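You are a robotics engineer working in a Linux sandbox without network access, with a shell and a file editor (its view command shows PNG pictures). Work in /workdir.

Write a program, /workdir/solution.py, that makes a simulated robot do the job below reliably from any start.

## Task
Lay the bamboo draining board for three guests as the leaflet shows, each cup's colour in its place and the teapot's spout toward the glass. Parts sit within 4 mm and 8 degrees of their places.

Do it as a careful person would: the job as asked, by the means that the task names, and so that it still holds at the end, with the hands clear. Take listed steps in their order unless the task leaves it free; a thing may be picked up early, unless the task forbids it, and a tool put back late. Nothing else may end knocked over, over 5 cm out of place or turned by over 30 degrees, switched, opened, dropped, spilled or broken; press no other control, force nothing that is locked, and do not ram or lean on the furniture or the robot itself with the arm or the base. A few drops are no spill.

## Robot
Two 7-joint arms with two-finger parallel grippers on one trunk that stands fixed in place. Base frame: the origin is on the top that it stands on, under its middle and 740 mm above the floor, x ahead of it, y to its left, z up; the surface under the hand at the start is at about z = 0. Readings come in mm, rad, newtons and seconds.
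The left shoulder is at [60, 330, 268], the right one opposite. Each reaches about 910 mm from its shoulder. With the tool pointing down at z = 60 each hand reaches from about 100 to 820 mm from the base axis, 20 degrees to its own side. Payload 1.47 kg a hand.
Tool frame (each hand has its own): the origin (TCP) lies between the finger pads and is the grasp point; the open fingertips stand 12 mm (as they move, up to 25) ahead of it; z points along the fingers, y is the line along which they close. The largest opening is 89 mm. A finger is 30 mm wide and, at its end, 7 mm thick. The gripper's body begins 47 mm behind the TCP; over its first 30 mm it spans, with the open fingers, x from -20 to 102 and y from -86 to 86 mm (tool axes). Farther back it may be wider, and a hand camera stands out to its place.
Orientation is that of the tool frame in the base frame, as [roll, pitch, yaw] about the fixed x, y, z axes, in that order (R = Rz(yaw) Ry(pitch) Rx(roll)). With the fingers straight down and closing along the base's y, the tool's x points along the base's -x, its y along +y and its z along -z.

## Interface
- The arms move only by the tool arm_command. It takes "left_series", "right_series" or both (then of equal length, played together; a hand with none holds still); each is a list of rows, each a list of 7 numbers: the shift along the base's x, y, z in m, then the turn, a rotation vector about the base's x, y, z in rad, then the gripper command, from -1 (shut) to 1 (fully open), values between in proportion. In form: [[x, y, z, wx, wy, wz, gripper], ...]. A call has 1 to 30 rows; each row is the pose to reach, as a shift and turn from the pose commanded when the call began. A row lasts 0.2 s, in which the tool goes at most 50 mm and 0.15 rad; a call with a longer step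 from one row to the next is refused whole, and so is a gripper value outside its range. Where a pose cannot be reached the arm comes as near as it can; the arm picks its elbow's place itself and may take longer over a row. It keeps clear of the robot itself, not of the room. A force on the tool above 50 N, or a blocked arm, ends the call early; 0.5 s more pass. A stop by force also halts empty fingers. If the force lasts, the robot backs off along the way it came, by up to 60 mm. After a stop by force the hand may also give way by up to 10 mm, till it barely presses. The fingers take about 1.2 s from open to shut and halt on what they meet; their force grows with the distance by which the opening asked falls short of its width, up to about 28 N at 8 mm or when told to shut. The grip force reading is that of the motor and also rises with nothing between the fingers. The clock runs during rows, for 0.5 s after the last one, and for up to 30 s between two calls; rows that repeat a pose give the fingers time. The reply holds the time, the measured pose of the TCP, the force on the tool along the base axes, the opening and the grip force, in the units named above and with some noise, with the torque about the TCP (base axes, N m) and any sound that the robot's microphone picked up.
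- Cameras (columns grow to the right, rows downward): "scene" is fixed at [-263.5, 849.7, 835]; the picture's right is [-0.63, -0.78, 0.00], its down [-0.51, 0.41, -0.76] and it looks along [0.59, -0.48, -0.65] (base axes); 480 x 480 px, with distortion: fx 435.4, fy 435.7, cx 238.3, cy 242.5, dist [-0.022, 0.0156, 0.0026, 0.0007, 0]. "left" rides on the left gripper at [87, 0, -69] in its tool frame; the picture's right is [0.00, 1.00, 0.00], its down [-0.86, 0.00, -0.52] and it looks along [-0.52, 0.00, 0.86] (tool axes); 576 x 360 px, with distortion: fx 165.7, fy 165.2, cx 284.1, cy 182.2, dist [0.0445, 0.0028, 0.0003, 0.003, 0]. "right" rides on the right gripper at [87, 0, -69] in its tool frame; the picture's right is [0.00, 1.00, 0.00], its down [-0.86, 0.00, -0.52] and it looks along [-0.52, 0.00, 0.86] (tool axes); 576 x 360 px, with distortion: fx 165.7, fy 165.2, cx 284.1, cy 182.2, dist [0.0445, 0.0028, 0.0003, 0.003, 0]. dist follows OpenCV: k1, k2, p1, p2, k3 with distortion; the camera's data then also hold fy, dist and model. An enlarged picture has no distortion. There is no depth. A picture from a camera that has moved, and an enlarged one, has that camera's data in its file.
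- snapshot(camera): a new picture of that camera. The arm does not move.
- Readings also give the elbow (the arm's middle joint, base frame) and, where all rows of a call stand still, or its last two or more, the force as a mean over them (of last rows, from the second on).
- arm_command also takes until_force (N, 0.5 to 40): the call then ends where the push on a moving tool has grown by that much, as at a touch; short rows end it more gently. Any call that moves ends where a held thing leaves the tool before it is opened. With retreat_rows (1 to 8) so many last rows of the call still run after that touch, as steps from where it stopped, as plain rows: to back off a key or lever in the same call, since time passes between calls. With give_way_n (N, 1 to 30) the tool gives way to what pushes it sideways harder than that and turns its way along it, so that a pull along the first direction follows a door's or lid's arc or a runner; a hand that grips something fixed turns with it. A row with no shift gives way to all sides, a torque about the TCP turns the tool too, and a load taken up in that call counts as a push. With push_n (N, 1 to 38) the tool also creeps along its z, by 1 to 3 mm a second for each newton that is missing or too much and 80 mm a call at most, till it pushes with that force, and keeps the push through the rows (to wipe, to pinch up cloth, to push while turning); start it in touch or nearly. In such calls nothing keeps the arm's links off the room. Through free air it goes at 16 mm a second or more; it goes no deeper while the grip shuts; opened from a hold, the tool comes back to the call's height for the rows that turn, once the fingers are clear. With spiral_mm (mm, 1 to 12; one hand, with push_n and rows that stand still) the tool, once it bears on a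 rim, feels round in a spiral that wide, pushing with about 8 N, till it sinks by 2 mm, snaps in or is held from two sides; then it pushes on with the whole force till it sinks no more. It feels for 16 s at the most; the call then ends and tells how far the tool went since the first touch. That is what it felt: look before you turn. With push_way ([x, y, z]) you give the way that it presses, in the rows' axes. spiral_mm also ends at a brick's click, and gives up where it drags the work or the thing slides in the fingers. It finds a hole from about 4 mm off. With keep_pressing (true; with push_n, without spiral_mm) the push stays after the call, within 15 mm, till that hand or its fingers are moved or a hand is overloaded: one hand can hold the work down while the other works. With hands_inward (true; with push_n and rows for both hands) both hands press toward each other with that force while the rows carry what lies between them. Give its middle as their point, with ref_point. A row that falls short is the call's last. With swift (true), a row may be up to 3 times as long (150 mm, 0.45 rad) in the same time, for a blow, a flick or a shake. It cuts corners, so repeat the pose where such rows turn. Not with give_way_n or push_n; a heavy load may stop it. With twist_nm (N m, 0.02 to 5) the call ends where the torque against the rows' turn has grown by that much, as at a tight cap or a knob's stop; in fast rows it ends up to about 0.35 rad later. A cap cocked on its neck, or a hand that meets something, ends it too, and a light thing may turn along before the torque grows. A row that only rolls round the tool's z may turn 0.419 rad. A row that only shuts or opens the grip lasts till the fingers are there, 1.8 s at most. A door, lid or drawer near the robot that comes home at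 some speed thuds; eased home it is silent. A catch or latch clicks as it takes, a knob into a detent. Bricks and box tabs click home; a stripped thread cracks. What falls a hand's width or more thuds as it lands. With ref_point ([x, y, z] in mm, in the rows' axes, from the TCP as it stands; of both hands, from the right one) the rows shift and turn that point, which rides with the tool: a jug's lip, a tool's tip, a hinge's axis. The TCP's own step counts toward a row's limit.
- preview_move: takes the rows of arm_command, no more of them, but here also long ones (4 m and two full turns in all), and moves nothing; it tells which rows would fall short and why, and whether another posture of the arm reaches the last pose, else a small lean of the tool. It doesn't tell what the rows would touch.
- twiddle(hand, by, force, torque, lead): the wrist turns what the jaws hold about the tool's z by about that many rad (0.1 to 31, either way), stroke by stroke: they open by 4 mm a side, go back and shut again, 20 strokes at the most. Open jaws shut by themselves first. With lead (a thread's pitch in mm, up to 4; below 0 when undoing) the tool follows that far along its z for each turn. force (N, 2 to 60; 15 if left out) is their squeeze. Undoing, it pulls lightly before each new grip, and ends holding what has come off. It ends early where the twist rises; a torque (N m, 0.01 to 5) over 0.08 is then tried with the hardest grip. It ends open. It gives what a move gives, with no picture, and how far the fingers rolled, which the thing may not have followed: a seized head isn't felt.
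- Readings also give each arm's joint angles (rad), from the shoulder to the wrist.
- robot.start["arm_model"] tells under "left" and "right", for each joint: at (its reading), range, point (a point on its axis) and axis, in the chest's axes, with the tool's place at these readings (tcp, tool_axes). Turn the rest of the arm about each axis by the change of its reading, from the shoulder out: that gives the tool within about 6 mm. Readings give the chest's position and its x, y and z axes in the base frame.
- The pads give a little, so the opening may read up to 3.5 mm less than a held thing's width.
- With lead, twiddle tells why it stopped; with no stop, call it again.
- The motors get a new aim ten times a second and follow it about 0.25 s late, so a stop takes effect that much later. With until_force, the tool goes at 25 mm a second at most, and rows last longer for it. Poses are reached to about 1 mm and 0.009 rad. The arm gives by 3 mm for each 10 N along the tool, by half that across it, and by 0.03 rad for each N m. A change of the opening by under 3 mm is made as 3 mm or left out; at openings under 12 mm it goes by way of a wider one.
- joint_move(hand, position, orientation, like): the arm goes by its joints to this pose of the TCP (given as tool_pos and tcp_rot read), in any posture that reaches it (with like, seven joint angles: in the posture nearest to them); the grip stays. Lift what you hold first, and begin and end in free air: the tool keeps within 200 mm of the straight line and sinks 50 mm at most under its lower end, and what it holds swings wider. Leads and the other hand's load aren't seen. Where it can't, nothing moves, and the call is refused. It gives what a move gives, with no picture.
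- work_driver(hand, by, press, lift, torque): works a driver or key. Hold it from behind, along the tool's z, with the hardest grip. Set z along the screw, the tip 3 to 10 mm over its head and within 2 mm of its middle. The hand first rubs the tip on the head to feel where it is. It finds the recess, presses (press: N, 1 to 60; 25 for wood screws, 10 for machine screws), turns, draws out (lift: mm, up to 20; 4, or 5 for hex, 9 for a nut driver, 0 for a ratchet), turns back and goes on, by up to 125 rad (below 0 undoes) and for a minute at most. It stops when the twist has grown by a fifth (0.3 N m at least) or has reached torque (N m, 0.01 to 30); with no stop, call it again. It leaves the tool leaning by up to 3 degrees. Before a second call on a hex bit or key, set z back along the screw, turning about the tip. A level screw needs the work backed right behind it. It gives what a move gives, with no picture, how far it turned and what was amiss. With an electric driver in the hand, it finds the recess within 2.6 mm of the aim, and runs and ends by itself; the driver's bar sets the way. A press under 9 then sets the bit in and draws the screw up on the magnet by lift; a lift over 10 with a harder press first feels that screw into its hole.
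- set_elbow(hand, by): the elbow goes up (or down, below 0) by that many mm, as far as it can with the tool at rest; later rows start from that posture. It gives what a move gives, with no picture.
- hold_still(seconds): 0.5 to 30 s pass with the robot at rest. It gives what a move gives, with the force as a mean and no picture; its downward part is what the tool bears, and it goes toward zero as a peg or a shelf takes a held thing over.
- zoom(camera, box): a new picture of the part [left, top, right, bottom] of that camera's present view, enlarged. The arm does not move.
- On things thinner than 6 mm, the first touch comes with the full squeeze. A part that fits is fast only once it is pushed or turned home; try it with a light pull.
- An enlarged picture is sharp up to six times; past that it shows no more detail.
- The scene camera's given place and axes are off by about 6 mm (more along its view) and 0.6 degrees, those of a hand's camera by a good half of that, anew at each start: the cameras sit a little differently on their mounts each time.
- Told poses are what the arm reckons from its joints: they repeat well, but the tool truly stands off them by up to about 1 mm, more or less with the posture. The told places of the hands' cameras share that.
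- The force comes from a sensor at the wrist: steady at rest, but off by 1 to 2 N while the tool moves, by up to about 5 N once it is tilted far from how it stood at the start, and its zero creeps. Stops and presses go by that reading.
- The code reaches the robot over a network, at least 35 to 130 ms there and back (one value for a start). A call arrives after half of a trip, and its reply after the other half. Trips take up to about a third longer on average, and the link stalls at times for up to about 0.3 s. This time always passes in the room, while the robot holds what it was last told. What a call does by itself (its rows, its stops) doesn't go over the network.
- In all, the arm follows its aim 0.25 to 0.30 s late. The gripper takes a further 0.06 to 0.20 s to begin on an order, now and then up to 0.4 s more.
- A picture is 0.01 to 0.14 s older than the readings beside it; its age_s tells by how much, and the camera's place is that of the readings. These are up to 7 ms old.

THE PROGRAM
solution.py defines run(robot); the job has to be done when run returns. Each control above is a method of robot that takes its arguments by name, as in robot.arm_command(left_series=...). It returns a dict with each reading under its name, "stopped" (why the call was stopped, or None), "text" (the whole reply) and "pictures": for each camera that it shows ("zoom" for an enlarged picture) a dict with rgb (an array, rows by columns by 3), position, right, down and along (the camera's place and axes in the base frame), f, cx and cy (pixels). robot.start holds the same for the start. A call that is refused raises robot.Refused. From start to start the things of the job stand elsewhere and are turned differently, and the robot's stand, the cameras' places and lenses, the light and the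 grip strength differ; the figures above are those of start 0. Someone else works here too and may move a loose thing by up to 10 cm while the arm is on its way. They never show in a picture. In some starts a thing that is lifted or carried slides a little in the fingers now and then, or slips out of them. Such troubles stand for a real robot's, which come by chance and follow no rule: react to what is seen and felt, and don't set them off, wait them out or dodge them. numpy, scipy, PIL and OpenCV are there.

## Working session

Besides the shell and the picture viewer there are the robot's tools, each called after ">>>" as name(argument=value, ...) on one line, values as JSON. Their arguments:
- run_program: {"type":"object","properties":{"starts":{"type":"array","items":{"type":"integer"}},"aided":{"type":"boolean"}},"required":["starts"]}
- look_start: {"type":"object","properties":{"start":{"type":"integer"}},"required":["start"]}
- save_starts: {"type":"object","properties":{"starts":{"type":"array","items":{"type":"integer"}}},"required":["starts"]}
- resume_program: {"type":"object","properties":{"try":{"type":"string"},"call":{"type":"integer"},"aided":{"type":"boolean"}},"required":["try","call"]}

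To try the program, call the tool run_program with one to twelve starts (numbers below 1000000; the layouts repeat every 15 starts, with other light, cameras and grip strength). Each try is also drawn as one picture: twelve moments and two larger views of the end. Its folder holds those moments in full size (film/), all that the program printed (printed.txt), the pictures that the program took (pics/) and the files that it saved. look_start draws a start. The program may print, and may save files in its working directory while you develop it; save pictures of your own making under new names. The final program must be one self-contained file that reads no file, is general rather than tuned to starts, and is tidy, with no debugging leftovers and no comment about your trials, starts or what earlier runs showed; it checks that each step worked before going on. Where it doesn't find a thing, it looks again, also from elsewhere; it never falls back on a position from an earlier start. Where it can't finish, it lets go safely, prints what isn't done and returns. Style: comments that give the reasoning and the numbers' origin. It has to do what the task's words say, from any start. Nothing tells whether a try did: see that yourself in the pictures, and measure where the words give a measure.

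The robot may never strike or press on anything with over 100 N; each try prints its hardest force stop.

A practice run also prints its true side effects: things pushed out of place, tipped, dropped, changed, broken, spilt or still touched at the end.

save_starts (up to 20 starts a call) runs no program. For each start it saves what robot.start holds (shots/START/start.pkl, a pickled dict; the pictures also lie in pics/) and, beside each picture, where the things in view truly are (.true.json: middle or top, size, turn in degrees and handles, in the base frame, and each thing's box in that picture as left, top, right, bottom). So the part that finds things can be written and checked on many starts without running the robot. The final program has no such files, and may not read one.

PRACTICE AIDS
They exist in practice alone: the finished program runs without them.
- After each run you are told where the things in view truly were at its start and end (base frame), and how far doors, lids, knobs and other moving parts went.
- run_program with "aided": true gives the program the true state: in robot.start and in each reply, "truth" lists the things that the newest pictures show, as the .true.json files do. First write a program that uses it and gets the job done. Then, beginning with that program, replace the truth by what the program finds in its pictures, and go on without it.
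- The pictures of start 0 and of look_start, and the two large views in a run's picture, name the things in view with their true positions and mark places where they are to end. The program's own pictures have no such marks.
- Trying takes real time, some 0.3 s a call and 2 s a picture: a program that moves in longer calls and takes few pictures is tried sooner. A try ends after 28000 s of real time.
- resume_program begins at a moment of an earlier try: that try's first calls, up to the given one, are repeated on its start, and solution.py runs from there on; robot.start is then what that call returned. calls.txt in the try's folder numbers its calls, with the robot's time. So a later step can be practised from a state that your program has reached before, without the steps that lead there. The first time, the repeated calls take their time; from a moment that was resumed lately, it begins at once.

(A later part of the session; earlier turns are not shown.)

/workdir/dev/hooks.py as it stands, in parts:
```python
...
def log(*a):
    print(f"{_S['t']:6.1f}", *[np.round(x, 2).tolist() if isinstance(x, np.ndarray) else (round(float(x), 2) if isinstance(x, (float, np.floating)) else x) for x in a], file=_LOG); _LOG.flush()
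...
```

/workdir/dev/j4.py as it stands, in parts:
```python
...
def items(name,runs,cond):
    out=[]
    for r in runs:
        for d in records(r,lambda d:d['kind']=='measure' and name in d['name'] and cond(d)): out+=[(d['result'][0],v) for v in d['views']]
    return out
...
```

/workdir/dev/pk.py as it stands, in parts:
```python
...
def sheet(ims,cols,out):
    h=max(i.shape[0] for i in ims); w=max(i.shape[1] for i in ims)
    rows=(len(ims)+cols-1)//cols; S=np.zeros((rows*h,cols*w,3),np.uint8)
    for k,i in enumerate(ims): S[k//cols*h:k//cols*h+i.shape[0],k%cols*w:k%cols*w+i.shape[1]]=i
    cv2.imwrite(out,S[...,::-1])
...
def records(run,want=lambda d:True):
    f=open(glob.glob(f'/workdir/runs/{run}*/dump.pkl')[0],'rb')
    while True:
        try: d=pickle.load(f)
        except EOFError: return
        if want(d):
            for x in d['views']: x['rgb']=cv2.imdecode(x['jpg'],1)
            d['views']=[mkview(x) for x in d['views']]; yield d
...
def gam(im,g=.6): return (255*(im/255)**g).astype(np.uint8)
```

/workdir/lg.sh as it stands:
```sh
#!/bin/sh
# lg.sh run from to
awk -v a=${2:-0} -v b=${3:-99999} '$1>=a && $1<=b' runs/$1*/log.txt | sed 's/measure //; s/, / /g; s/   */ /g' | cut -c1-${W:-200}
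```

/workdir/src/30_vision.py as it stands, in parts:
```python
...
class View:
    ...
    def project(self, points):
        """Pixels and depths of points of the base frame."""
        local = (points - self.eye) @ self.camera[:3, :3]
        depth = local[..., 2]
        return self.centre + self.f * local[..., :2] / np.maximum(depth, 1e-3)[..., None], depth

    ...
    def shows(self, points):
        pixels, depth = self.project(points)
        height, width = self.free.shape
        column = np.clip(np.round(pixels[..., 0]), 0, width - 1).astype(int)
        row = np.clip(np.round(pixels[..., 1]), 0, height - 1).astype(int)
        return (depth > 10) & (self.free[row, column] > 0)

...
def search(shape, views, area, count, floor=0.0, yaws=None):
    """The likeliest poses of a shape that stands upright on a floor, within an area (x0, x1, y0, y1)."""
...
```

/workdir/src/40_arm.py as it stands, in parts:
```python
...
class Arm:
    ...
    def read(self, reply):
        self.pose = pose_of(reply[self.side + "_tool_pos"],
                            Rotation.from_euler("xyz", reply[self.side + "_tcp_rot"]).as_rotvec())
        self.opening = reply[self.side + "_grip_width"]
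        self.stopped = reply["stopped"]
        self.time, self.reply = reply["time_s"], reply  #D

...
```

>>> run_program(starts=[152,157,158,159,160,163,164,176], aided=true)

```text
start 152: the program ran to its end; ended at 1032 s after 1377 calls; force stops 0; side effects: none; picture: runs/023_start152/film.png
truly, at the start (base frame, mm): bamboo draining board middle [320.0, -240.0, 18.0], turned -90.0 degrees; oblong coaster middle [99.0, -95.0, 9.0], turned -33.0 degrees; green aroma cup middle [126.0, -575.0, 25.0], turned 70.0 degrees; green tasting cup middle [292.0, -540.0, 16.0], turned 109.0 degrees; oblong coaster middle [478.0, -110.0, 9.0], turned 102.0 degrees; white aroma cup middle [479.0, -336.0, 25.0], turned 3.0 degrees; white tasting cup middle [159.0, -497.0, 16.0], turned -11.0 degrees; oblong coaster middle [361.0, 44.0, 9.0], turned 5.0 degrees; blue aroma cup middle [308.0, -473.0, 25.0], turned 104.0 degrees; blue tasting cup middle [559.0, -599.0, 16.0], turned -178.0 degrees; stone pot rest middle [121.0, 114.0, 9.0], turned 151.0 degrees; small clay teapot middle [427.0, 159.0, 25.0], turned 132.0 degrees; small clay lid middle [479.0, -9.0, 15.0], turned -156.0 degrees; glass sharing cup middle [205.0, -671.0, 33.0], turned 107.0 degrees; steel leaf sieve middle [366.0, -722.0, 13.0], turned 163.0 degrees; black leaf jar middle [441.0, -486.0, 37.0], turned 12.0 degrees
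truly, at the end (base frame, mm): bamboo draining board middle [320.0, -240.0, 18.0], turned -90.0 degrees; oblong coaster middle [255.0, -241.0, 38.0], turned -90.0 degrees; green aroma cup middle [126.0, -575.0, 25.0], turned 70.0 degrees; green tasting cup middle [292.0, -540.0, 16.0], turned 109.0 degrees; oblong coaster middle [447.0, -171.0, 26.0], turned 90.0 degrees; white aroma cup middle [479.0, -336.0, 25.0], turned 3.0 degrees; white tasting cup middle [159.0, -497.0, 16.0], turned -11.0 degrees; oblong coaster middle [254.0, -127.0, 38.0], turned -90.0 degrees; blue aroma cup middle [308.0, -473.0, 25.0], turned 104.0 degrees; blue tasting cup middle [559.0, -599.0, 16.0], turned -178.0 degrees; stone pot rest middle [368.0, -240.0, 38.0], turned 117.0 degrees; small clay teapot middle [367.0, -240.0, 67.0], turned -90.0 degrees; small clay lid middle [368.0, -241.0, 100.0], turned -171.0 degrees; glass sharing cup middle [368.0, -358.0, 62.0], turned 167.0 degrees; steel leaf sieve middle [368.0, -358.0, 92.0], turned -153.0 degrees; black leaf jar middle [368.0, -122.0, 66.0], turned 56.0 degrees
the pot rest is not where it was
the pot rest has slipped
the white cups' coaster has slipped
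the blue cups' coaster has slipped
things have moved round the blue cups' coaster
things have moved round the blue cups' coaster
things have moved round the blue cups' coaster
things have moved round the blue cups' coaster
things have moved round the blue cups' coaster
things have moved round the blue cups' coaster
things have moved round the blue cups' coaster
things have moved round the blue cups' coaster
things have moved round the blue cups' coaster
the fingers did not close on the blue cups' coaster as they should
giving up on the blue cups' coaster
Not done: blue cups' coaster, green aroma cup, white aroma cup, blue aroma cup, green tasting cup, white tasting cup, blue tasting cup

start 157: the program ran to its end; ended at 692 s after 715 calls; force stops 0; side effects: none; picture: runs/023_start157/film.png
truly, at the start (base frame, mm): bamboo draining board middle [316.0, 276.0, 18.0], turned -90.0 degrees; oblong coaster middle [191.0, 553.0, 9.0], turned -152.0 degrees; green aroma cup middle [216.0, 55.0, 25.0], turned -41.0 degrees; green tasting cup middle [124.0, 81.0, 16.0], turned -159.0 degrees; oblong coaster middle [320.0, 543.0, 9.0], turned -86.0 degrees; white aroma cup middle [482.0, 59.0, 25.0], turned -45.0 degrees; white tasting cup middle [337.0, -109.0, 16.0], turned 42.0 degrees; oblong coaster middle [676.0, 559.0, 9.0], turned 90.0 degrees; blue aroma cup middle [463.0, -14.0, 25.0], turned -111.0 degrees; blue tasting cup middle [519.0, -147.0, 16.0], turned -67.0 degrees; stone pot rest middle [491.0, 425.0, 9.0], turned -79.0 degrees; small clay teapot middle [454.0, 649.0, 25.0], turned -113.0 degrees; small clay lid middle [120.0, 655.0, 15.0], turned -146.0 degrees; glass sharing cup middle [280.0, -273.0, 33.0],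 turned -43.0 degrees; steel leaf sieve middle [408.0, -215.0, 13.0], turned -22.0 degrees; black leaf jar middle [352.0, 1.0, 37.0], turned 119.0 degrees
truly, at the end (base frame, mm): bamboo draining board middle [316.0, 276.0, 18.0], turned -90.0 degrees; oblong coaster middle [250.0, 389.0, 38.0], turned -90.0 degrees; green aroma cup middle [249.0, 415.0, 66.0], turned 124.0 degrees; green tasting cup middle [250.0, 362.0, 57.0], turned -84.0 degrees; oblong coaster middle [251.0, 275.0, 38.0], turned 90.0 degrees; white aroma cup middle [251.0, 302.0, 66.0], turned 15.0 degrees; white tasting cup middle [251.0, 250.0, 57.0], turned 102.0 degrees; oblong coaster middle [251.0, 162.0, 38.0], turned 90.0 degrees; blue aroma cup middle [251.0, 189.0, 66.0], turned -81.0 degrees; blue tasting cup middle [251.0, 136.0, 57.0], turned -6.0 degrees; stone pot rest middle [366.0, 276.0, 38.0], turned -141.0 degrees; small clay teapot middle [365.0, 276.0, 67.0], turned -89.0 degrees; small clay lid middle [367.0, 275.0, 100.0], turned 128.0 degrees; glass sharing cup middle [365.0, 158.0, 62.0], turned 3.0 degrees; steel leaf sieve middle [365.0, 157.0, 92.0], turned 8.0 degrees; black leaf jar middle [364.0, 395.0, 66.0], turned 179.0 degrees
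the white cups' coaster is not where it was
The board is laid.

start 158: the program ran to its end; ended at 717 s after 701 calls; force stops 0; side effects: none; picture: runs/023_start158/film.png
truly, at the start (base frame, mm): bamboo draining board middle [320.0, 60.0, 18.0], turned -90.0 degrees; oblong coaster middle [146.0, 506.0, 9.0], turned -79.0 degrees; green aroma cup middle [239.0, -278.0, 25.0], turned 160.0 degrees; green tasting cup middle [489.0, -30.0, 16.0], turned -81.0 degrees; oblong coaster middle [288.0, 331.0, 9.0], turned -73.0 degrees; white aroma cup middle [235.0, -183.0, 25.0], turned -69.0 degrees; white tasting cup middle [226.0, -346.0, 16.0], turned 86.0 degrees; oblong coaster middle [381.0, 324.0, 9.0], turned -97.0 degrees; blue tasting cup middle [430.0, -239.0, 16.0], turned -124.0 degrees; small clay teapot middle [507.0, 514.0, 25.0], turned -119.0 degrees; small clay lid middle [478.0, 331.0, 15.0], turned 121.0 degrees; glass sharing cup middle [529.0, -399.0, 33.0], turned -26.0 degrees; steel leaf sieve middle [371.0, -345.0, 13.0], turned -150.0 degrees; black leaf jar middle [475.0, -121.0, 37.0], turned -102.0 degrees; leaflet middle [644.0, 60.0, 133.0], turned -90.0 degrees
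truly, at the end (base frame, mm): bamboo draining board middle [320.0, 60.0, 18.0], turned -90.0 degrees; oblong coaster middle [254.0, -54.0, 38.0], turned -90.0 degrees; green aroma cup middle [256.0, 199.0, 66.0], turned 129.0 degrees; green tasting cup middle [256.0, 147.0, 57.0], turned -52.0 degrees; oblong coaster middle [255.0, 61.0, 38.0], turned -90.0 degrees; white aroma cup middle [256.0, 87.0, 66.0], turned -39.0 degrees; white tasting cup middle [255.0, 35.0, 57.0], turned 160.0 degrees; oblong coaster middle [255.0, 173.0, 38.0], turned 90.0 degrees; blue aroma cup middle [254.0, -28.0, 66.0], turned -75.0 degrees; blue tasting cup middle [254.0, -79.0, 57.0], turned -63.0 degrees; stone pot rest middle [368.0, 60.0, 38.0], turned -132.0 degrees; small clay teapot middle [368.0, 61.0, 67.0], turned -90.0 degrees; small clay lid middle [368.0, 59.0, 100.0], turned 76.0 degrees; glass sharing cup middle [368.0, -58.0, 62.0], turned 34.0 degrees; steel leaf sieve middle [370.0, -58.0, 92.0], turned -106.0 degrees; black leaf jar middle [368.0, 178.0, 66.0], turned -87.0 degrees
The board is laid.

start 159: the program ran to its end; ended at 732 s after 690 calls; force stops 0; side effects: none; picture: runs/023_start159/film.png
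truly, at the start (base frame, mm): bamboo draining board middle [320.0, 160.0, 18.0], turned -90.0 degrees; oblong coaster middle [154.0, 467.0, 9.0], turned -94.0 degrees; green aroma cup middle [105.0, -13.0, 25.0], turned 22.0 degrees; green tasting cup middle [162.0, -116.0, 16.0], turned -67.0 degrees; oblong coaster middle [262.0, 581.0, 9.0], turned -89.0 degrees; white aroma cup middle [268.0, -59.0, 25.0], turned -18.0 degrees; white tasting cup middle [378.0, -132.0, 16.0], turned 13.0 degrees; oblong coaster middle [354.0, 463.0, 9.0], turned -100.0 degrees; blue aroma cup middle [231.0, -251.0, 25.0], turned -144.0 degrees; blue tasting cup middle [367.0, -374.0, 16.0], turned 110.0 degrees; stone pot rest middle [253.0, 398.0, 9.0], turned -180.0 degrees; small clay teapot middle [506.0, 581.0, 25.0], turned -87.0 degrees; small clay lid middle [524.0, 410.0, 15.0], turned 95.0 degrees; glass sharing cup middle [530.0, -144.0, 33.0], turned -176.0 degrees; steel leaf sieve middle [283.0, -155.0, 13.0], turned 87.0 degrees; black leaf jar middle [491.0, 116.0, 37.0], turned 99.0 degrees
truly, at the end (base frame, mm): bamboo draining board middle [320.0, 160.0, 18.0], turned -90.0 degrees; oblong coaster middle [254.0, 47.0, 38.0], turned 90.0 degrees; green aroma cup middle [254.0, 299.0, 66.0], turned 6.0 degrees; green tasting cup middle [254.0, 246.0, 57.0], turned -3.0 degrees; oblong coaster middle [254.0, 273.0, 38.0], turned 90.0 degrees; white aroma cup middle [255.0, 186.0, 66.0], turned 26.0 degrees; white tasting cup middle [255.0, 134.0, 57.0], turned 59.0 degrees; oblong coaster middle [255.0, 160.0, 38.0], turned 90.0 degrees; blue aroma cup middle [253.0, 73.0, 66.0], turned 162.0 degrees; blue tasting cup middle [254.0, 21.0, 57.0], turned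 -158.0 degrees; stone pot rest middle [368.0, 160.0, 38.0], turned 81.0 degrees; small clay teapot middle [369.0, 161.0, 67.0], turned -90.0 degrees; small clay lid middle [370.0, 159.0, 100.0], turned 49.0 degrees; glass sharing cup middle [368.0, 42.0, 62.0], turned -179.0 degrees; steel leaf sieve middle [369.0, 41.0, 92.0], turned 102.0 degrees; black leaf jar middle [367.0, 278.0, 66.0], turned 128.0 degrees
the green tasting cup is not where it was
The board is laid.

start 160: the program ran to its end; ended at 747 s after 716 calls; force stops 0; side effects: none; picture: runs/023_start160/film.png
truly, at the start (base frame, mm): bamboo draining board middle [320.0, 10.0, 18.0], turned -90.0 degrees; green tasting cup middle [168.0, -247.0, 16.0], turned -80.0 degrees; oblong coaster middle [345.0, 250.0, 9.0], turned 178.0 degrees; white aroma cup middle [377.0, -230.0, 25.0], turned 111.0 degrees; white tasting cup middle [434.0, -298.0, 16.0], turned -171.0 degrees; oblong coaster middle [500.0, 299.0, 9.0], turned 31.0 degrees; blue aroma cup middle [486.0, -217.0, 25.0], turned 154.0 degrees; blue tasting cup middle [251.0, -306.0, 16.0], turned -128.0 degrees; stone pot rest middle [339.0, 334.0, 9.0], turned -92.0 degrees; small clay teapot middle [519.0, 430.0, 25.0], turned -78.0 degrees; small clay lid middle [355.0, 445.0, 15.0], turned 59.0 degrees; glass sharing cup middle [224.0, -397.0, 33.0], turned -18.0 degrees; steel leaf sieve middle [373.0, -453.0, 13.0], turned 8.0 degrees; black leaf jar middle [355.0, -347.0, 37.0], turned 72.0 degrees; leaflet middle [646.0, 19.0, 133.0], turned -90.0 degrees
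truly, at the end (base frame, mm): bamboo draining board middle [320.0, 10.0, 18.0], turned -90.0 degrees; oblong coaster middle [255.0, -103.0, 38.0], turned -90.0 degrees; green tasting cup middle [254.0, 98.0, 57.0], turned -31.0 degrees; oblong coaster middle [256.0, 10.0, 38.0], turned 90.0 degrees; white aroma cup middle [255.0, 36.0, 66.0], turned 156.0 degrees; white tasting cup middle [255.0, -16.0, 57.0], turned -91.0 degrees; oblong coaster middle [255.0, 124.0, 38.0], turned -90.0 degrees; blue aroma cup middle [255.0, -77.0, 66.0], turned -176.0 degrees; blue tasting cup middle [253.0, -130.0, 57.0], turned -114.0 degrees; stone pot rest middle [368.0, 10.0, 38.0], turned 179.0 degrees; small clay teapot middle [368.0, 10.0, 67.0], turned -90.0 degrees; small clay lid middle [367.0, 9.0, 100.0], turned 0.0 degrees; glass sharing cup middle [368.0, -108.0, 62.0], turned 27.0 degrees; steel leaf sieve middle [368.0, -109.0, 92.0], turned 53.0 degrees; black leaf jar middle [368.0, 128.0, 66.0], turned 131.0 degrees
The board is laid.

start 163: the program ran to its end; ended at 720 s after 713 calls; force stops 0; side effects: none; picture: runs/023_start163/film.png
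truly, at the start (base frame, mm): bamboo draining board middle [294.0, 96.0, 18.0], turned -83.0 degrees; oblong coaster middle [186.0, 392.0, 9.0], turned -41.0 degrees; green aroma cup middle [495.0, -50.0, 25.0], turned 140.0 degrees; green tasting cup middle [300.0, -470.0, 16.0], turned 31.0 degrees; oblong coaster middle [483.0, 161.0, 9.0], turned -97.0 degrees; white aroma cup middle [318.0, -258.0, 25.0], turned 8.0 degrees; white tasting cup middle [443.0, -168.0, 16.0], turned -112.0 degrees; oblong coaster middle [522.0, 343.0, 9.0], turned 108.0 degrees; blue aroma cup middle [236.0, -200.0, 25.0], turned -38.0 degrees; blue tasting cup middle [603.0, -211.0, 16.0], turned 51.0 degrees; stone pot rest middle [333.0, 399.0, 9.0], turned -165.0 degrees; small clay teapot middle [364.0, 515.0, 25.0], turned -112.0 degrees; small clay lid middle [480.0, 522.0, 15.0], turned 19.0 degrees; glass sharing cup middle [275.0, -367.0, 33.0], turned -139.0 degrees; steel leaf sieve middle [512.0, -342.0, 13.0], turned 142.0 degrees; black leaf jar middle [51.0, -92.0, 37.0], turned 152.0 degrees
truly, at the end (base frame, mm): bamboo draining board middle [294.0, 96.0, 18.0], turned -83.0 degrees; oblong coaster middle [241.0, -23.0, 38.0], turned -83.0 degrees; green aroma cup middle [213.0, 225.0, 66.0], turned 161.0 degrees; green tasting cup middle [219.0, 174.0, 57.0], turned 143.0 degrees; oblong coaster middle [216.0, 200.0, 38.0], turned 97.0 degrees; white aroma cup middle [226.0, 114.0, 66.0], turned 59.0 degrees; white tasting cup middle [231.0, 62.0, 57.0], turned -75.0 degrees; oblong coaster middle [229.0, 88.0, 38.0], turned -83.0 degrees; blue aroma cup middle [238.0, 3.0, 66.0], turned -32.0 degrees; blue tasting cup middle [244.0, -49.0, 57.0],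 turned -167.0 degrees; stone pot rest middle [341.0, 102.0, 38.0], turned 127.0 degrees; small clay teapot middle [341.0, 103.0, 67.0], turned -84.0 degrees; small clay lid middle [341.0, 101.0, 100.0], turned -49.0 degrees; glass sharing cup middle [355.0, -16.0, 62.0], turned -72.0 degrees; steel leaf sieve middle [355.0, -16.0, 92.0], turned -166.0 degrees; black leaf jar middle [327.0, 219.0, 66.0], turned -172.0 degrees
The board is laid.

start 164: the program ran to its end; ended at 844 s after 857 calls; force stops 0; side effects: none; picture: runs/023_start164/film.png
truly, at the start (base frame, mm): bamboo draining board middle [320.0, 160.0, 18.0], turned -90.0 degrees; oblong coaster middle [103.0, 132.0, 9.0], turned -121.0 degrees; green aroma cup middle [401.0, -217.0, 25.0], turned -175.0 degrees; green tasting cup middle [576.0, -292.0, 16.0], turned 120.0 degrees; oblong coaster middle [179.0, 453.0, 9.0], turned -61.0 degrees; white aroma cup middle [489.0, 72.0, 25.0], turned -9.0 degrees; white tasting cup middle [520.0, -112.0, 16.0], turned 90.0 degrees; oblong coaster middle [412.0, 599.0, 9.0], turned 75.0 degrees; blue aroma cup middle [361.0, -88.0, 25.0], turned -83.0 degrees; blue tasting cup middle [487.0, -322.0, 16.0], turned -78.0 degrees; stone pot rest middle [403.0, 412.0, 9.0], turned 48.0 degrees; small clay teapot middle [276.0, 639.0, 25.0], turned -95.0 degrees; small clay lid middle [517.0, 453.0, 15.0], turned 3.0 degrees; glass sharing cup middle [176.0, -285.0, 33.0], turned 103.0 degrees; steel leaf sieve middle [120.0, -30.0, 13.0], turned 97.0 degrees; black leaf jar middle [439.0, -101.0, 37.0], turned -108.0 degrees
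truly, at the end (base frame, mm): bamboo draining board middle [320.0, 160.0, 18.0], turned -90.0 degrees; oblong coaster middle [254.0, 273.0, 38.0], turned -90.0 degrees; green aroma cup middle [254.0, 299.0, 66.0], turned 151.0 degrees; green tasting cup middle [255.0, 247.0, 57.0], turned -135.0 degrees; oblong coaster middle [254.0, 47.0, 38.0], turned 90.0 degrees; white aroma cup middle [254.0, 187.0, 66.0], turned 25.0 degrees; white tasting cup middle [255.0, 134.0, 57.0], turned 149.0 degrees; oblong coaster middle [254.0, 160.0, 38.0], turned -90.0 degrees; blue aroma cup middle [255.0, 72.0, 66.0], turned -68.0 degrees; blue tasting cup middle [254.0, 21.0, 57.0], turned -2.0 degrees; stone pot rest middle [368.0, 160.0, 38.0], turned 3.0 degrees; small clay teapot middle [368.0, 161.0, 67.0], turned -91.0 degrees; small clay lid middle [368.0, 159.0, 100.0], turned -42.0 degrees; glass sharing cup middle [368.0, 42.0, 62.0], turned 133.0 degrees; steel leaf sieve middle [368.0, 42.0, 92.0], turned 82.0 degrees; black leaf jar middle [368.0, 278.0, 66.0], turned -78.0 degrees
the green cups' coaster has slipped
the blue cups' coaster has slipped
The board is laid.

start 176: the program ran to its end; ended at 691 s after 690 calls; force stops 0; side effects: none; picture: runs/023_start176/film.png
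truly, at the start (base frame, mm): bamboo draining board middle [306.0, 141.0, 18.0], turned -93.0 degrees; oblong coaster middle [211.0, 410.0, 9.0], turned -98.0 degrees; green aroma cup middle [117.0, 17.0, 25.0], turned -176.0 degrees; green tasting cup middle [494.0, 74.0, 16.0], turned 106.0 degrees; oblong coaster middle [347.0, 420.0, 9.0], turned 91.0 degrees; white aroma cup middle [142.0, -171.0, 25.0], turned -18.0 degrees; white tasting cup middle [542.0, -286.0, 16.0], turned 33.0 degrees; oblong coaster middle [512.0, 538.0, 9.0], turned 110.0 degrees; blue aroma cup middle [298.0, -145.0, 25.0], turned 179.0 degrees; blue tasting cup middle [621.0, -174.0, 16.0], turned 9.0 degrees; stone pot rest middle [384.0, 524.0, 9.0], turned 14.0 degrees; small clay teapot middle [420.0, 693.0, 25.0], turned 146.0 degrees; small clay lid middle [465.0, 358.0, 15.0], turned -90.0 degrees; glass sharing cup middle [394.0, -183.0, 33.0], turned 58.0 degrees; steel leaf sieve middle [375.0, -316.0, 13.0], turned -139.0 degrees; black leaf jar middle [510.0, -104.0, 37.0], turned 81.0 degrees
truly, at the end (base frame, mm): bamboo draining board middle [306.0, 141.0, 18.0], turned -93.0 degrees; oblong coaster middle [235.0, 32.0, 38.0], turned 87.0 degrees; green aroma cup middle [249.0, 284.0, 66.0], turned -180.0 degrees; green tasting cup middle [245.0, 232.0, 57.0], turned 147.0 degrees; oblong coaster middle [246.0, 258.0, 38.0], turned -93.0 degrees; white aroma cup middle [241.0, 171.0, 66.0], turned -6.0 degrees; white tasting cup middle [239.0, 118.0, 57.0], turned 105.0 degrees; oblong coaster middle [240.0, 145.0, 38.0], turned -93.0 degrees; blue aroma cup middle [237.0, 58.0, 66.0], turned 176.0 degrees; blue tasting cup middle [233.0, 5.0, 57.0], turned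 65.0 degrees; stone pot rest middle [355.0, 138.0, 38.0], turned -49.0 degrees; small clay teapot middle [355.0, 139.0, 67.0], turned -93.0 degrees; small clay lid middle [355.0, 138.0, 100.0], turned -122.0 degrees; glass sharing cup middle [348.0, 20.0, 62.0], turned 69.0 degrees; steel leaf sieve middle [347.0, 20.0, 92.0], turned -81.0 degrees; black leaf jar middle [360.0, 256.0, 66.0], turned 109.0 degrees
The board is laid.
```

```bash
cd /workdir; grep -n -E "plan|TROUBLE|gripped|hold|candidates|SOUND|STOPPED" runs/023_start152/log.txt | sed -n '/green cups/,$p' | cut -c1-260 | head -90
```

```text
214: 378.1 green cups' coaster plan 0.04 left [414.93, -0.76, 30.54, 0.85, 0.0] None
220: 395.8   gripped 51.8 offset [-0.6, 0.63, 30.73]
222: 395.8   hold 51.8 [-0.48, -0.15, 30.69]
224: 397.1   hold 51.8 [-0.57, -0.65, 30.56]
227: 401.4   hold 51.8 [-0.51, 0.88, 32.05]
231: 404.8   hold 51.8 [-0.12, 0.35, 30.81]
238: 410.1 white cups' coaster plan 0.05 left [426.78, -1.48, 30.54, 0.91, 0.0] None
243: 421.7   gripped 51.8 offset [-0.15, 0.06, 31.4]
245: 421.7   hold 51.8 [-0.41, 0.12, 31.46]
246: 423.1 STOPPED arm_command stopped in row 3 (left hand): the held thing left the tool; the commanded pose is now the measured one
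247: 423.1 TROUBLE (move) the white cups' coaster has slipped
255: 451.9    candidates [(np.float64(0.91), False, [100.0, -93.0, -0.0]), (np.float64(0.51), False, [253.0, -239.0, 21.0])]
275: 465.1 TROUBLE the white cups' coaster has slipped
276: 465.1 white cups' coaster plan 0.05 left [424.67, -1.48, 30.54, 0.91, 0.0] None
282: 488.3   gripped 51.8 offset [0.29, 0.7, 30.4]
284: 488.3   hold 51.8 [0.16, 0.32, 30.58]
286: 489.5   hold 51.8 [0.3, 0.12, 30.14]
289: 499.4   hold 51.8 [0.07, 0.9, 30.88]
293: 502.8   hold 51.8 [0.63, 0.9, 30.13]
300: 508.1 blue cups' coaster plan 3.59 left [635.48, -0.84, 30.54, 2.62, 0.0] None
306: 522.5   gripped 51.8 offset [34.06, 0.45, 29.83]
308: 522.5   hold 51.8 [34.33, -0.07, 29.77]
310: 524.3   hold 51.8 [34.36, 0.05, 29.56]
312: 533.2 STOPPED arm_command stopped in row 2 (left hand): the held thing left the tool; the commanded pose is now the measured one
313: 533.2 TROUBLE (move) the blue cups' coaster has slipped
321: 562.7    candidates []
343: 577.3 TROUBLE the blue cups' coaster has slipped
350: 602.9    candidates []
359: 634.2    candidates [(np.float64(0.53), False, [259.0, -87.0, 20.0])]
368: 663.0    candidates [(np.float64(0.57), False, [276.0, -252.0, 30.0]), (np.float64(0.55), False, [254.0, -354.0, 22.0])]
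377: 691.7    candidates [(np.float64(0.52), False, [257.0, -96.0, 42.0]), (np.float64(0.52), False, [250.0, -99.0, 35.0]), (np.float64(0.58), False, [295.0, -90.0, 51.0])]
379: 691.7 blue cups' coaster plan 1.58 left [465.94, -1.04, 81.48, -0.52, 0.0] None
383: 699.8 TROUBLE (move) things have moved round the blue cups' coaster
384: 699.8 TROUBLE things have moved round the blue cups' coaster
385: 699.8 blue cups' coaster plan 1.63 left [475.8, -1.12, 74.27, 1.11, 0.0] None
390: 707.0 TROUBLE (move) things have moved round the blue cups' coaster
391: 707.0 TROUBLE things have moved round the blue cups' coaster
392: 707.0 blue cups' coaster plan 1.58 left [467.1, -1.11, 81.09, -0.47, 0.0] None
396: 712.1 TROUBLE (move) things have moved round the blue cups' coaster
397: 712.1 TROUBLE things have moved round the blue cups' coaster
425: 754.2    candidates 
433: 792.9    candidates [(np.float64(0.5), False, [258.0, -360.0, 25.0])]
441: 813.5    candidates [(np.float64(0.66), False, [275.0, -252.0, 30.0]), (np.float64(0.56), False, [254.0, -352.0, 21.0])]
449: 836.8    candidates [(np.float64(0.52), False, [241.0, -288.0, 40.0]), (np.float64(0.64), False, [243.0, -298.0, 50.0])]
451: 836.8 blue cups' coaster plan 3.39 right [189.91, 0.27, 83.87, 1.3, 0.35] None
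455: 845.6 TROUBLE (move) things have moved round the blue cups' coaster
456: 845.6 TROUBLE things have moved round the blue cups' coaster
457: 845.6 blue cups' coaster plan 3.14 right [194.82, 0.32, 96.55, 1.23, 0.35] None
462: 851.7 TROUBLE (move) things have moved round the blue cups' coaster
463: 851.7 TROUBLE things have moved round the blue cups' coaster
464: 851.7 blue cups' coaster plan 2.42 left [596.52, -1.25, 96.87, -0.33, 0.0] None
469: 866.0 TROUBLE (move) things have moved round the blue cups' coaster
470: 866.0 TROUBLE things have moved round the blue cups' coaster
471: 866.0 blue cups' coaster plan 2.17 left [585.34, -1.25, 105.4, -0.31, 0.0] None
475: 868.7 TROUBLE (move) things have moved round the blue cups' coaster
476: 868.7 TROUBLE things have moved round the blue cups' coaster
504: 911.9    candidates 
512: 959.4    candidates []
520: 980.3    candidates [(np.float64(0.53), False, [276.0, -252.0, 31.0]), (np.float64(0.55), False, [254.0, -352.0, 22.0])]
528:1002.3    candidates [(np.float64(0.63), False, [243.0, -300.0, 48.0])]
530:1002.3 blue cups' coaster plan 3.45 right [189.29, 0.26, 82.74, 1.32, 0.35] None
534:1009.6 TROUBLE (move) things have moved round the blue cups' coaster
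535:1009.6 TROUBLE things have moved round the blue cups' coaster
536:1009.6 blue cups' coaster plan 3.17 right [193.28, 0.31, 94.42, 1.27, 0.35] None
540:1012.5 TROUBLE (move) things have moved round the blue cups' coaster
541:1012.5 TROUBLE things have moved round the blue cups' coaster
542:1012.5 blue cups' coaster plan 3.15 right [203.93, 0.27, 96.29, 1.3, 0.35] None
548:1023.0   gripped 43.6 offset [-1.78, 0.55, 39.2]
549:1024.2 TROUBLE (move) the fingers did not close on the blue cups' coaster as they should
550:1024.2 TROUBLE the fingers did not close on the blue cups' coaster as they should
```

View /workdir/runs/023_start152/film.png

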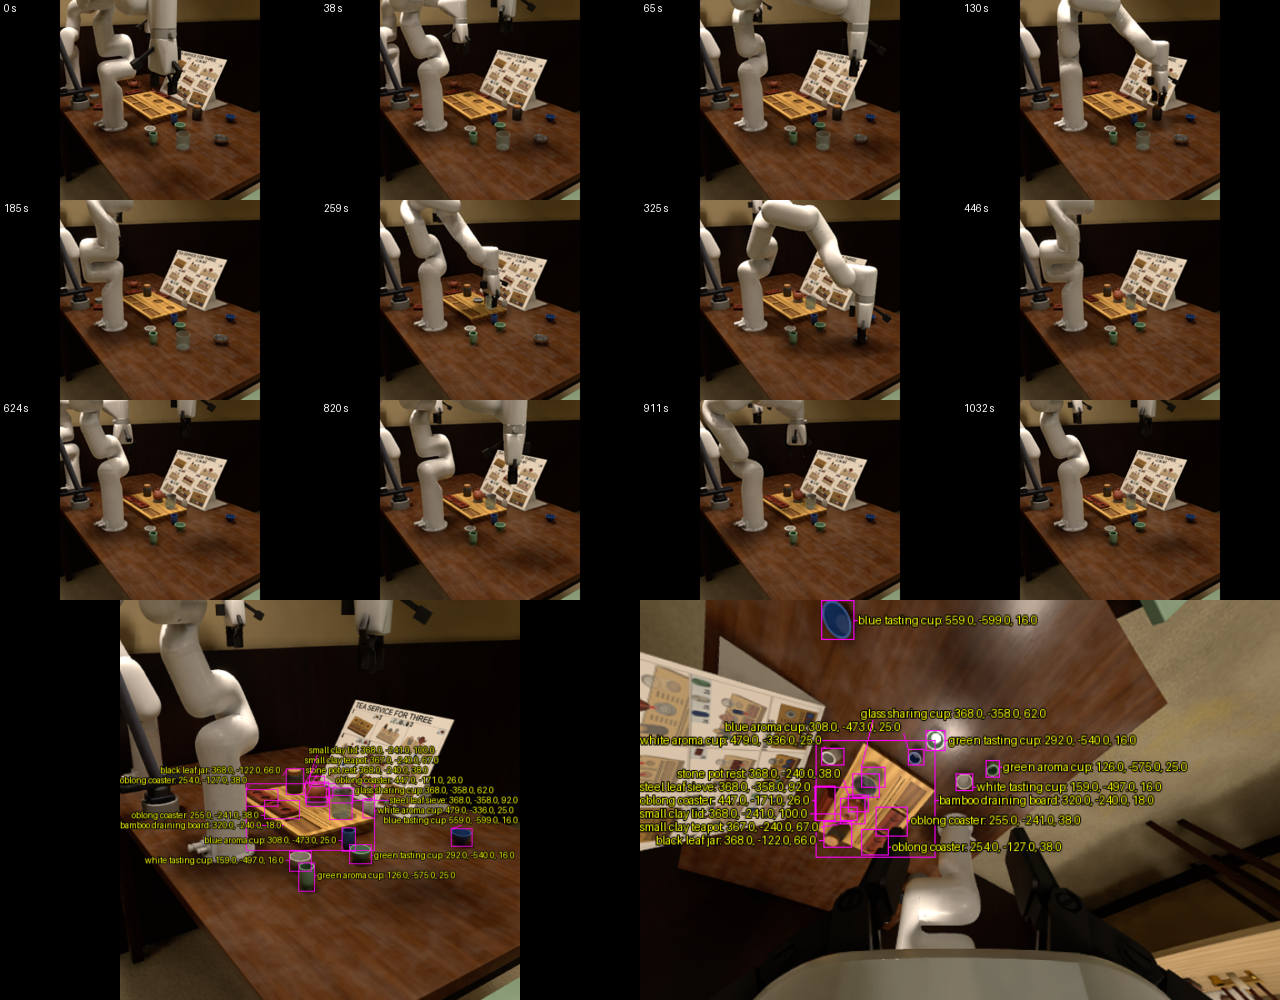

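```bash
cd /workdir; W=220 ./lg.sh 023_start152 505 565; cat > dev/v9.py <<'EOF'
import sys; sys.path.insert(0,'/workdir/dev')
from pk import *
run,n,key=sys.argv[1],int(sys.argv[2]),sys.argv[3]; near=np.array(eval(sys.argv[4]),float)
for d in records(run,lambda d:d['n']==n):
    print([t for t in d['truth'] if key in t['name']])
    ims=[]
    for v in d['views']:
        px,z=v.project(near[None]); x,y=px[0]
        if v.shows(near[None])[0]:
            im=cv2.copyMakeBorder(gam(v.rgb),200,200,200,200,0); x=int(x)+200; y=int(y)+200
            ims.append(cv2.resize(im[y-110:y+110,x-140:x+140],None,fx=2,fy=2,interpolation=cv2.INTER_CUBIC))
    sheet(ims[:9],3,'/tmp/m.png')
EOF
grep -n " find " runs/023_start152/log.txt | cut -c1-100
```

```text
 506.1 down [0.53 0.43 -0.21] True
 508.1 135 board moved [0.1 0.77 0.48] tilt 0.0 yaw 0.02 sup 0.96 seen 0.12 err [-0.2 0.4 0.2] ttilt 0
 508.1 136 white cups' coaster moved [-0.01 -0.0 0.56] tilt 0.36 yaw 0.02 sup 0.76 seen 1.0 err [-0.8 0.2 0.0] ttilt 0
 508.1 left [0.53 0.43 -0.0] home True
 508.1 blue cups' coaster plan 3.59 left [635.48 -0.84 30.54 2.62 0.0] None
 508.1 travel left [[602.56 -1.24 158.1 -0.33 -0.0] [635.48 -0.84 158.1 2.62 0.0]]
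 516.0 137 board moved [-0.03 0.59 0.0] tilt 0.0 yaw 0.05 sup 0.98 seen 0.15 err [-0.3 0.2 -0.3] ttilt 0
 516.0 138 blue cups' coaster moved [0.59 -0.01 -0.0] tilt 0.0 yaw -0.08 sup 0.79 seen 1.0 err [-0.3 -0.1 -0.5] ttilt 0
 519.0 139 blue cups' coaster moved [0.11 0.11 -0.62] tilt 0.0 yaw 0.13 sup 0.67 seen 1.0 err [-0.2 0.0 -1.1] ttilt 0
 520.5 140 blue cups' coaster moved [-0.19 0.53 0.82] tilt 0.0 yaw -0.17 sup 0.72 seen 1.0 err [-0.4 0.5 -0.3] ttilt 0
 522.5 gripped 51.8 offset [34.06 0.45 29.83]
 522.5 141 blue cups' coaster moved [-0.56 0.16 0.06] tilt 0.47 yaw -0.19 sup 0.74 seen 0.82 err [0.0 0.6 -0.2] ttilt 0
 522.5 hold 51.8 [34.33 -0.07 29.77]
 524.3 142 blue cups' coaster moved [0.11 0.05 0.21] tilt 0.31 yaw 0.07 sup 0.71 seen 0.82 err [-0.0 1.0 -0.1] ttilt 0
 524.3 hold 51.8 [34.36 0.05 29.56]
 524.3 travel left [[635.89 -0.84 124.92 2.62 0.0] [430.0 -0.84 124.92 2.62 0.0] [430.0 -1.28 124.99 -0.28 0.01] [677.31 -1.28 124.99 -0.28 0.01]]
 533.2 STOPPED arm_command stopped in row 2 (left hand): the held thing left the tool; the commanded pose is now the measured one
 533.2 TROUBLE (move) the blue cups' coaster has slipped
 534.5 travel left [[635.16 -0.84 125.9 2.62 -0.0] [330.0 -0.09 450.0 0.0 0.0]]
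 541.5 travel right [[330.0 -0.9 450.0 0.0 0.0] [472.52 0.49 300.0 -2.6 0.0]]
 547.1 travel right [[472.52 0.49 300.0 -2.6 0.0] [472.52 0.49 300.0 -1.56 0.0]]
 550.2 travel right [[472.52 0.49 300.0 -1.56 0.0] [472.52 0.49 300.0 -0.52 0.0]]
 553.4 travel right [[472.52 0.49 300.0 -0.52 0.0] [472.52 0.49 300.0 0.52 0.0]]
 556.5 travel right [[472.52 0.49 300.0 0.52 0.0] [472.52 0.49 300.0 1.56 0.0]]
 559.6 travel right [[472.52 0.49 300.0 1.56 0.0] [472.52 0.49 300.0 2.6 0.0]]
 562.7 candidates []
 562.7 find 143 [("blue cups' coaster" None)]
 562.7 travel right [[472.52 0.49 300.0 2.6 0.0] [330.0 0.33 220.0 2.1 0.0]]
26:  91.9    find 1 [('leaf jar', [440.0, -486.0, -0.0]), ('pot rest', [121.0, 114.0, -0.0]), ('glas
57: 162.8    find 18 [('pot rest', [125.0, 25.0, 0.0])]
78: 195.2    find 24 [('pot rest', [125.0, 24.0, 0.0])]
256: 451.9    find 116 [("white cups' coaster", [100.0, -93.0, -0.0])]
322: 562.7    find 143 [("blue cups' coaster", None)]
351: 602.9    find 153 [("blue cups' coaster", None)]
360: 634.2    find 154 [("blue cups' coaster", None)]
369: 663.0    find 155 [("blue cups' coaster", None)]
378: 691.7    find 156 [("blue cups' coaster", [295.0, -90.0, 51.0])]
426: 754.2    find 173 [("blue cups' coaster", None), ('green aroma cup', [125.0, -576.0, -0.0]), ('
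434: 792.9    find 174 [("blue cups' coaster", None)]
442: 813.5    find 175 [("blue cups' coaster", None)]
450: 836.8    find 176 [("blue cups' coaster", [243.0, -298.0, 50.0])]
505: 911.9    find 195 [("blue cups' coaster", None), ('green aroma cup', [125.0, -576.0, 0.0]), ('w
513: 959.4    find 196 [("blue cups' coaster", None)]
521: 980.3    find 197 [("blue cups' coaster", None)]
529:1002.3    find 198 [("blue cups' coaster", [243.0, -300.0, 48.0])]
```

```bash
cd /workdir; python3 dev/v9.py 023_start152 143 coaster "(447,-171,30)"
```

```text
[{'name': 'oblong coaster', 'centre': [255.0, -241.0, 38.0], 'size': [100.0, 52.0, 17.0], 'yaw': -90.0, 'tilt': 0, 'foot_top_z': [29.0, 46.0]}, {'name': 'oblong coaster', 'centre': [447.0, -171.0, 26.0], 'size': [100.0, 52.0, 17.0], 'yaw': 90.0, 'tilt': 126, 'foot_top_z': [0.0, 52.0]}, {'name': 'oblong coaster', 'centre': [254.0, -127.0, 38.0], 'size': [100.0, 52.0, 17.0], 'yaw': -90.0, 'tilt': 0, 'foot_top_z': [29.0, 46.0]}]
```

View /tmp/m.png

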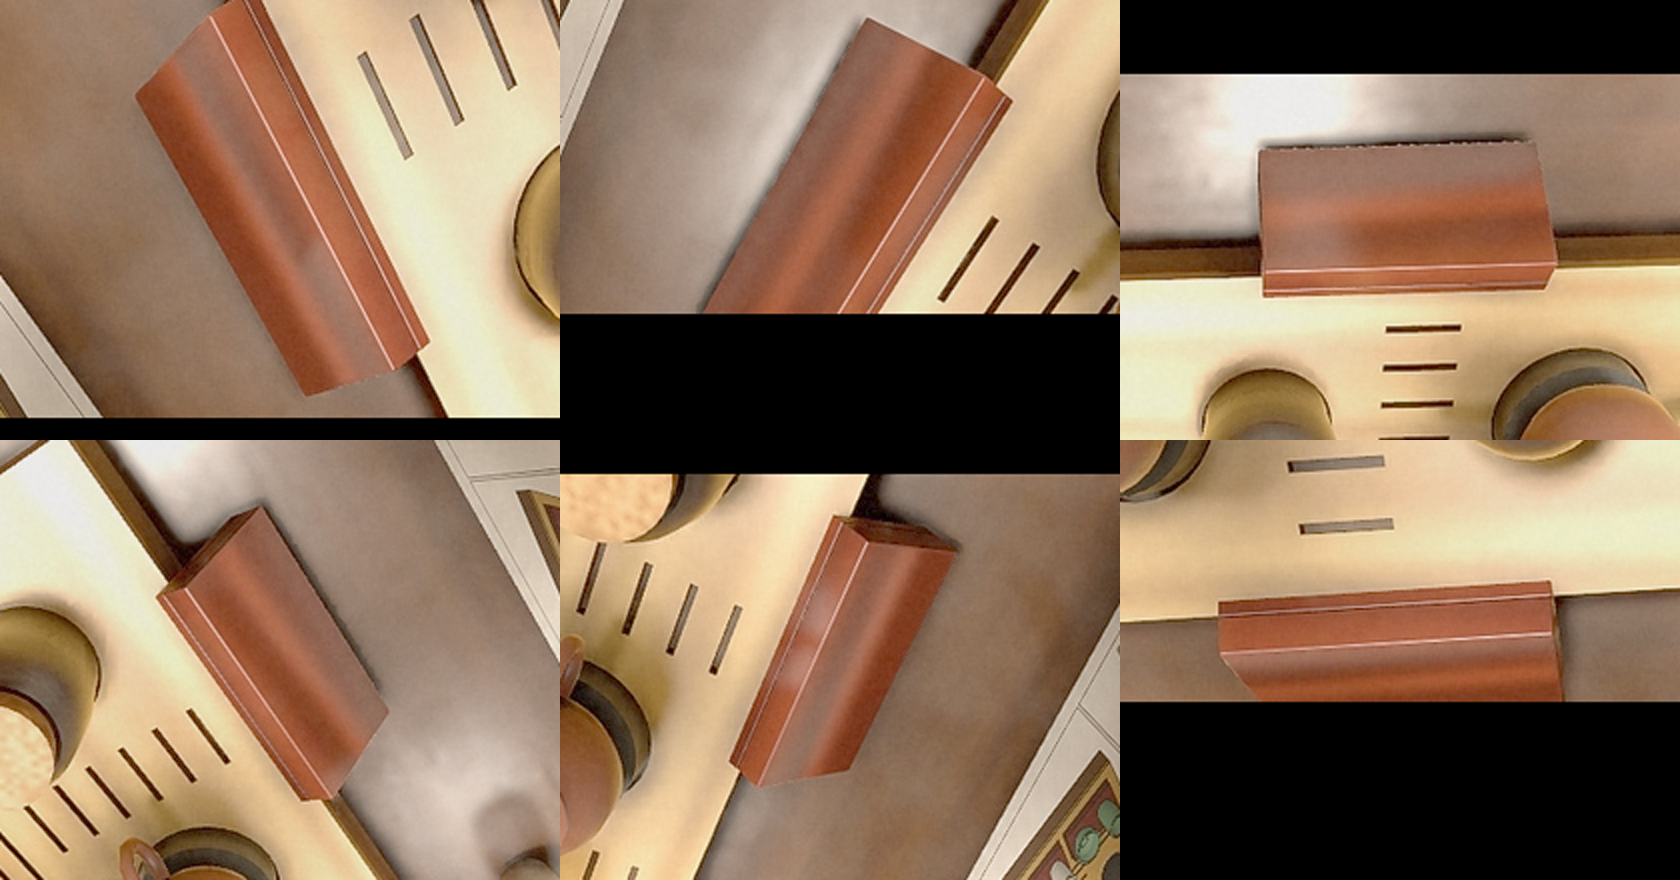

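```bash
cd /workdir; cat > dev/s6.py <<'EOF'
import re,glob,numpy as np,sys
n=0
for f in sorted(glob.glob('/workdir/runs/0*/log.txt')):
    if f[14:17]<'010' or f[14:17] in('018','019'): continue
    n+=1
    L=open(f).read().splitlines(); name=None
    for i,l in enumerate(L):
        m=re.match(r'\s*([\d.]+) (.*) plan ([\d.]+) (\w+) \[(.*?)\] (.*)',l)
        if m: name=m[2]; g=None; z0=eval('['+m[5]+']'); continue
        m=re.match(r'\s*([\d.]+)\s+gripped ([\d.]+) offset (\[.*\])',l)
        if m: g=(float(m[1]),eval(m[3]),float(m[2])); nh=0; tr=None
        if name and ' hold ' in l: nh+=1
        if name and 'travel' in l and g and tr is None: tr=l
        if 'TROUBLE (move)' in l and 'slipped' in l:
            t=float(l.split()[0]); st=[x for x in L[max(0,i-3):i] if 'STOPPED' in x]
            nxt=[x for x in L[i:i+4] if 'travel' in x]
            z=re.search(r'\[\[(.*?)\]',nxt[0])[1].split(',')[2] if nxt else '?'
            c=[x for x in L[i:i+40] if 'candidates' in x]
            print(f[14:26],name[-12:],'dt %.1f'%(t-g[0]),'off %.0f'%g[1][0],'z0 %.0f'%z0[2],'lean',z0[4],'z',z,'holds',nh,(re.sub(r'.*STOPPED (\w+) stopped ?(in row \d+)?.*',r'\1 \2',st[0]) if st else ''),re.sub(r'np.float64','',c[0].split('candidates')[1])[:45] if c else '')
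print(n,'runs')
EOF
python3 dev/s6.py
```

```text
013_start16/ glass dt 3.2 off 0 z0 39 lean 0.0 z  149.7 holds 3 arm_command in row 2 
013_start40/ sieve dt 2.9 off 0 z0 40 lean 0.0 z  120.6 holds 3 joint_move  
016_start67/ ups' coaster dt 4.2 off 10 z0 34 lean 0.35 z  114.4 holds 3 joint_move  
016_start67/ ups' coaster dt 4.9 off 12 z0 34 lean 0.35 z  114.3 holds 3 joint_move  
017_start80/ teapot dt 21.8 off 0 z0 36 lean 0.0 z  162.0 holds 2 arm_command in row 3  [((0.66), False, [119.0, 126.0, 0.0])]
017_start86/ glass dt 2.8 off -0 z0 39 lean 0.0 z  150.2 holds 2 arm_command in row 2  [((0.66), True, [478.0, -163.0, -0.0])]
017_start86/ ups' coaster dt 1.5 off -5 z0 34 lean 0.35 z  99.4 holds 1 arm_command in row 3  [((0.89), False, [213.0, 412.0, -0.0]), ((0.
017_start86/  tasting cup dt 1.5 off 0 z0 41 lean 0.0 z  121.2 holds 1 arm_command in row 3  [((0.94), False, [498.0, 71.0, 0.0]), ((0.98
021_start129 ups' coaster dt 4.7 off -12 z0 33 lean 0.17 z  141.8 holds 2 arm_command in row 3  [((0.85), False, [260.0, 604.0, 0.0]), ((0.5
021_start133 en aroma cup dt 3.4 off 8 z0 53 lean 0.17 z  193.4 holds 2 arm_command in row 4  [((0.95), False, [504.0, -45.0, 0.0]), ((0.5
021_start145 en aroma cup dt 3.9 off -1 z0 51 lean 0.0 z  136.4 holds 2 joint_move   [((0.91), False, [213.0, 28.0, 36.0]), ((0.9
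022_start154 ups' coaster dt 4.0 off -1 z0 35 lean -0.52 z  166.5 holds 2 arm_command in row 4  [((0.89), False, [203.0, 262.0, -0.0]), ((0.
023_start152 pot rest dt 1.7 off 5 z0 32 lean 0.17 z  142.3 holds 1 arm_command in row 3  [((0.93), False, [125.0, 24.0, 0.0])]
023_start152 ups' coaster dt 1.4 off -0 z0 31 lean 0.0 z  96.1 holds 1 arm_command in row 3  [((0.91), False, [100.0, -93.0, -0.0]), ((0.
023_start152 ups' coaster dt 10.7 off 34 z0 31 lean 0.0 z  125.9 holds 2 arm_command in row 2  []
023_start164 ups' coaster dt 8.3 off 17 z0 31 lean 0.0 z  126.1 holds 2 joint_move   [((0.85), False, [248.0, 232.0, 34.0]), ((0.
023_start164 ups' coaster dt 1.6 off -16 z0 35 lean -0.52 z  99.8 holds 1 arm_command in row 3  [((0.91), False, [177.0, 452.0, -0.0])]
65 runs
```

```bash
cd /workdir; cat dev/p1.py; grep -h "gripped" runs/02[0-3]*/log.txt | python3 -c "
import sys,re,collections
c=collections.Counter()
for l in sys.stdin:
    m=re.search(r'gripped ([\d.]+) offset \[(.*?),',l)
    if 51.5<float(m[1])<52.5: c[round(abs(float(m[2]))/4)*4]+=1
print(sorted(c.items()))"
```

```text
# offline planning on the 15 layouts
import sys; sys.path.insert(0,'/workdir/dev')
from pk import *
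import time, json
class R: pass
EXTRA={3:[('stone pot rest',132,540,0)],5:[('green aroma cup',220,-520,0)],6:[('stone pot rest',139,475,0)],10:[('oblong coaster',167,297,0),('green aroma cup',130,-100,0)]}
def scene_for(s):
    r=R(); r.start=pickle.load(open(f'shots/{s}/start.pkl','rb')); T={}
    for f in glob.glob(f'shots/{s}/pics/*.true.json'):
        j=json.load(open(f)); j=j if isinstance(j,list) else j.get('things',j)
        for t in j: T[(t['name'],tuple(t['centre']))]=t
    T=[(t['name'],*t['centre'][:2],t['yaw']) for t in T.values()]+EXTRA.get(s,[])
    job=Job(r); sc=job.scene; b=[t for t in T if 'board' in t[0]][0]; sc.lay_out(upright(b[1],b[2],0,np.radians(b[3])))
    sc.leaflet.put(upright(*{3:(547.5,160),5:(547.5,-140),10:(549,19),11:(548,160),2:(537,-218),6:(549,61),12:(533,292),13:(546,56),7:(546,237)}.get(s,(545,b[2])),0,-np.pi/2))
    for p in sc.parts:
        key=p.name.split()[-1] if 'cup' not in p.name.split()[-1] else p.name
        t=[t for t in T if key in t[0]]
        if t: T.remove(t[0]); p.put(upright(t[0][1],t[0][2],0,np.radians(t[0][3])))
    return job
if __name__=='__main__':
  for s in map(int,sys.argv[1:]):
    job=scene_for(s); sc=job.scene; pl=job.planner; out=[]; t0=time.time()
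    for a in job.arms: a.aim=a.pose=a.tool_at((330,0,450,0,0))
    for p in sc.parts:
        if p.pose is None: p.put(p.goal,p.base); out.append('?'); continue
        for k in range(3):
            try:
                P=pl.plan(p); a=P.arm; hv=raised(P.pick,hover_height(p.shape)); a.opening=min(a.opening,p.shape.width+14); w0=pl.way(a,hv,DETOURS); a.aim=a.pose=P.pick; a.opening=p.shape.width; p.put(p.pose,a); a.aim=a.pose=raised(P.pick,20)
                g=p.goal if P.spot is None else P.spot; st,tool=pl.best_place(a,p,g,inverse(p.offset)); w=pl.way(a,raised(tool,p.sink+HOVER),DETOURS); a.aim=a.pose=raised(tool,50)
                p.put(g,p.base if P.spot is None else None); S=a.stance_of(P.pick)
                out.append(f"{p.name.split()[-2 if 'cup' in p.name.split()[-1] else -1][:3]}:{a.side[0]}{P.cost:.1f}"+(f"L{S[4]:.2f}" if abs(S[4])>.01 else '')+(f"h{w[0][2]-P.pick[2,3]:.0f}" if w[0][2]-P.pick[2,3]>135 else '')+('v' if len(w)>2 else '')+('' if P.spot is None else f'->{P.spot[:2,3].round().tolist()}'))
            except Trouble as e:
                out.append(f'FAIL({e})'); p.put(p.goal,p.base)
            if p.is_home: break
    print(s,f'{time.time()-t0:.0f}s',*out)
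[(0, 56), (4, 7), (12, 23), (16, 14), (28, 2), (36, 2)]
```

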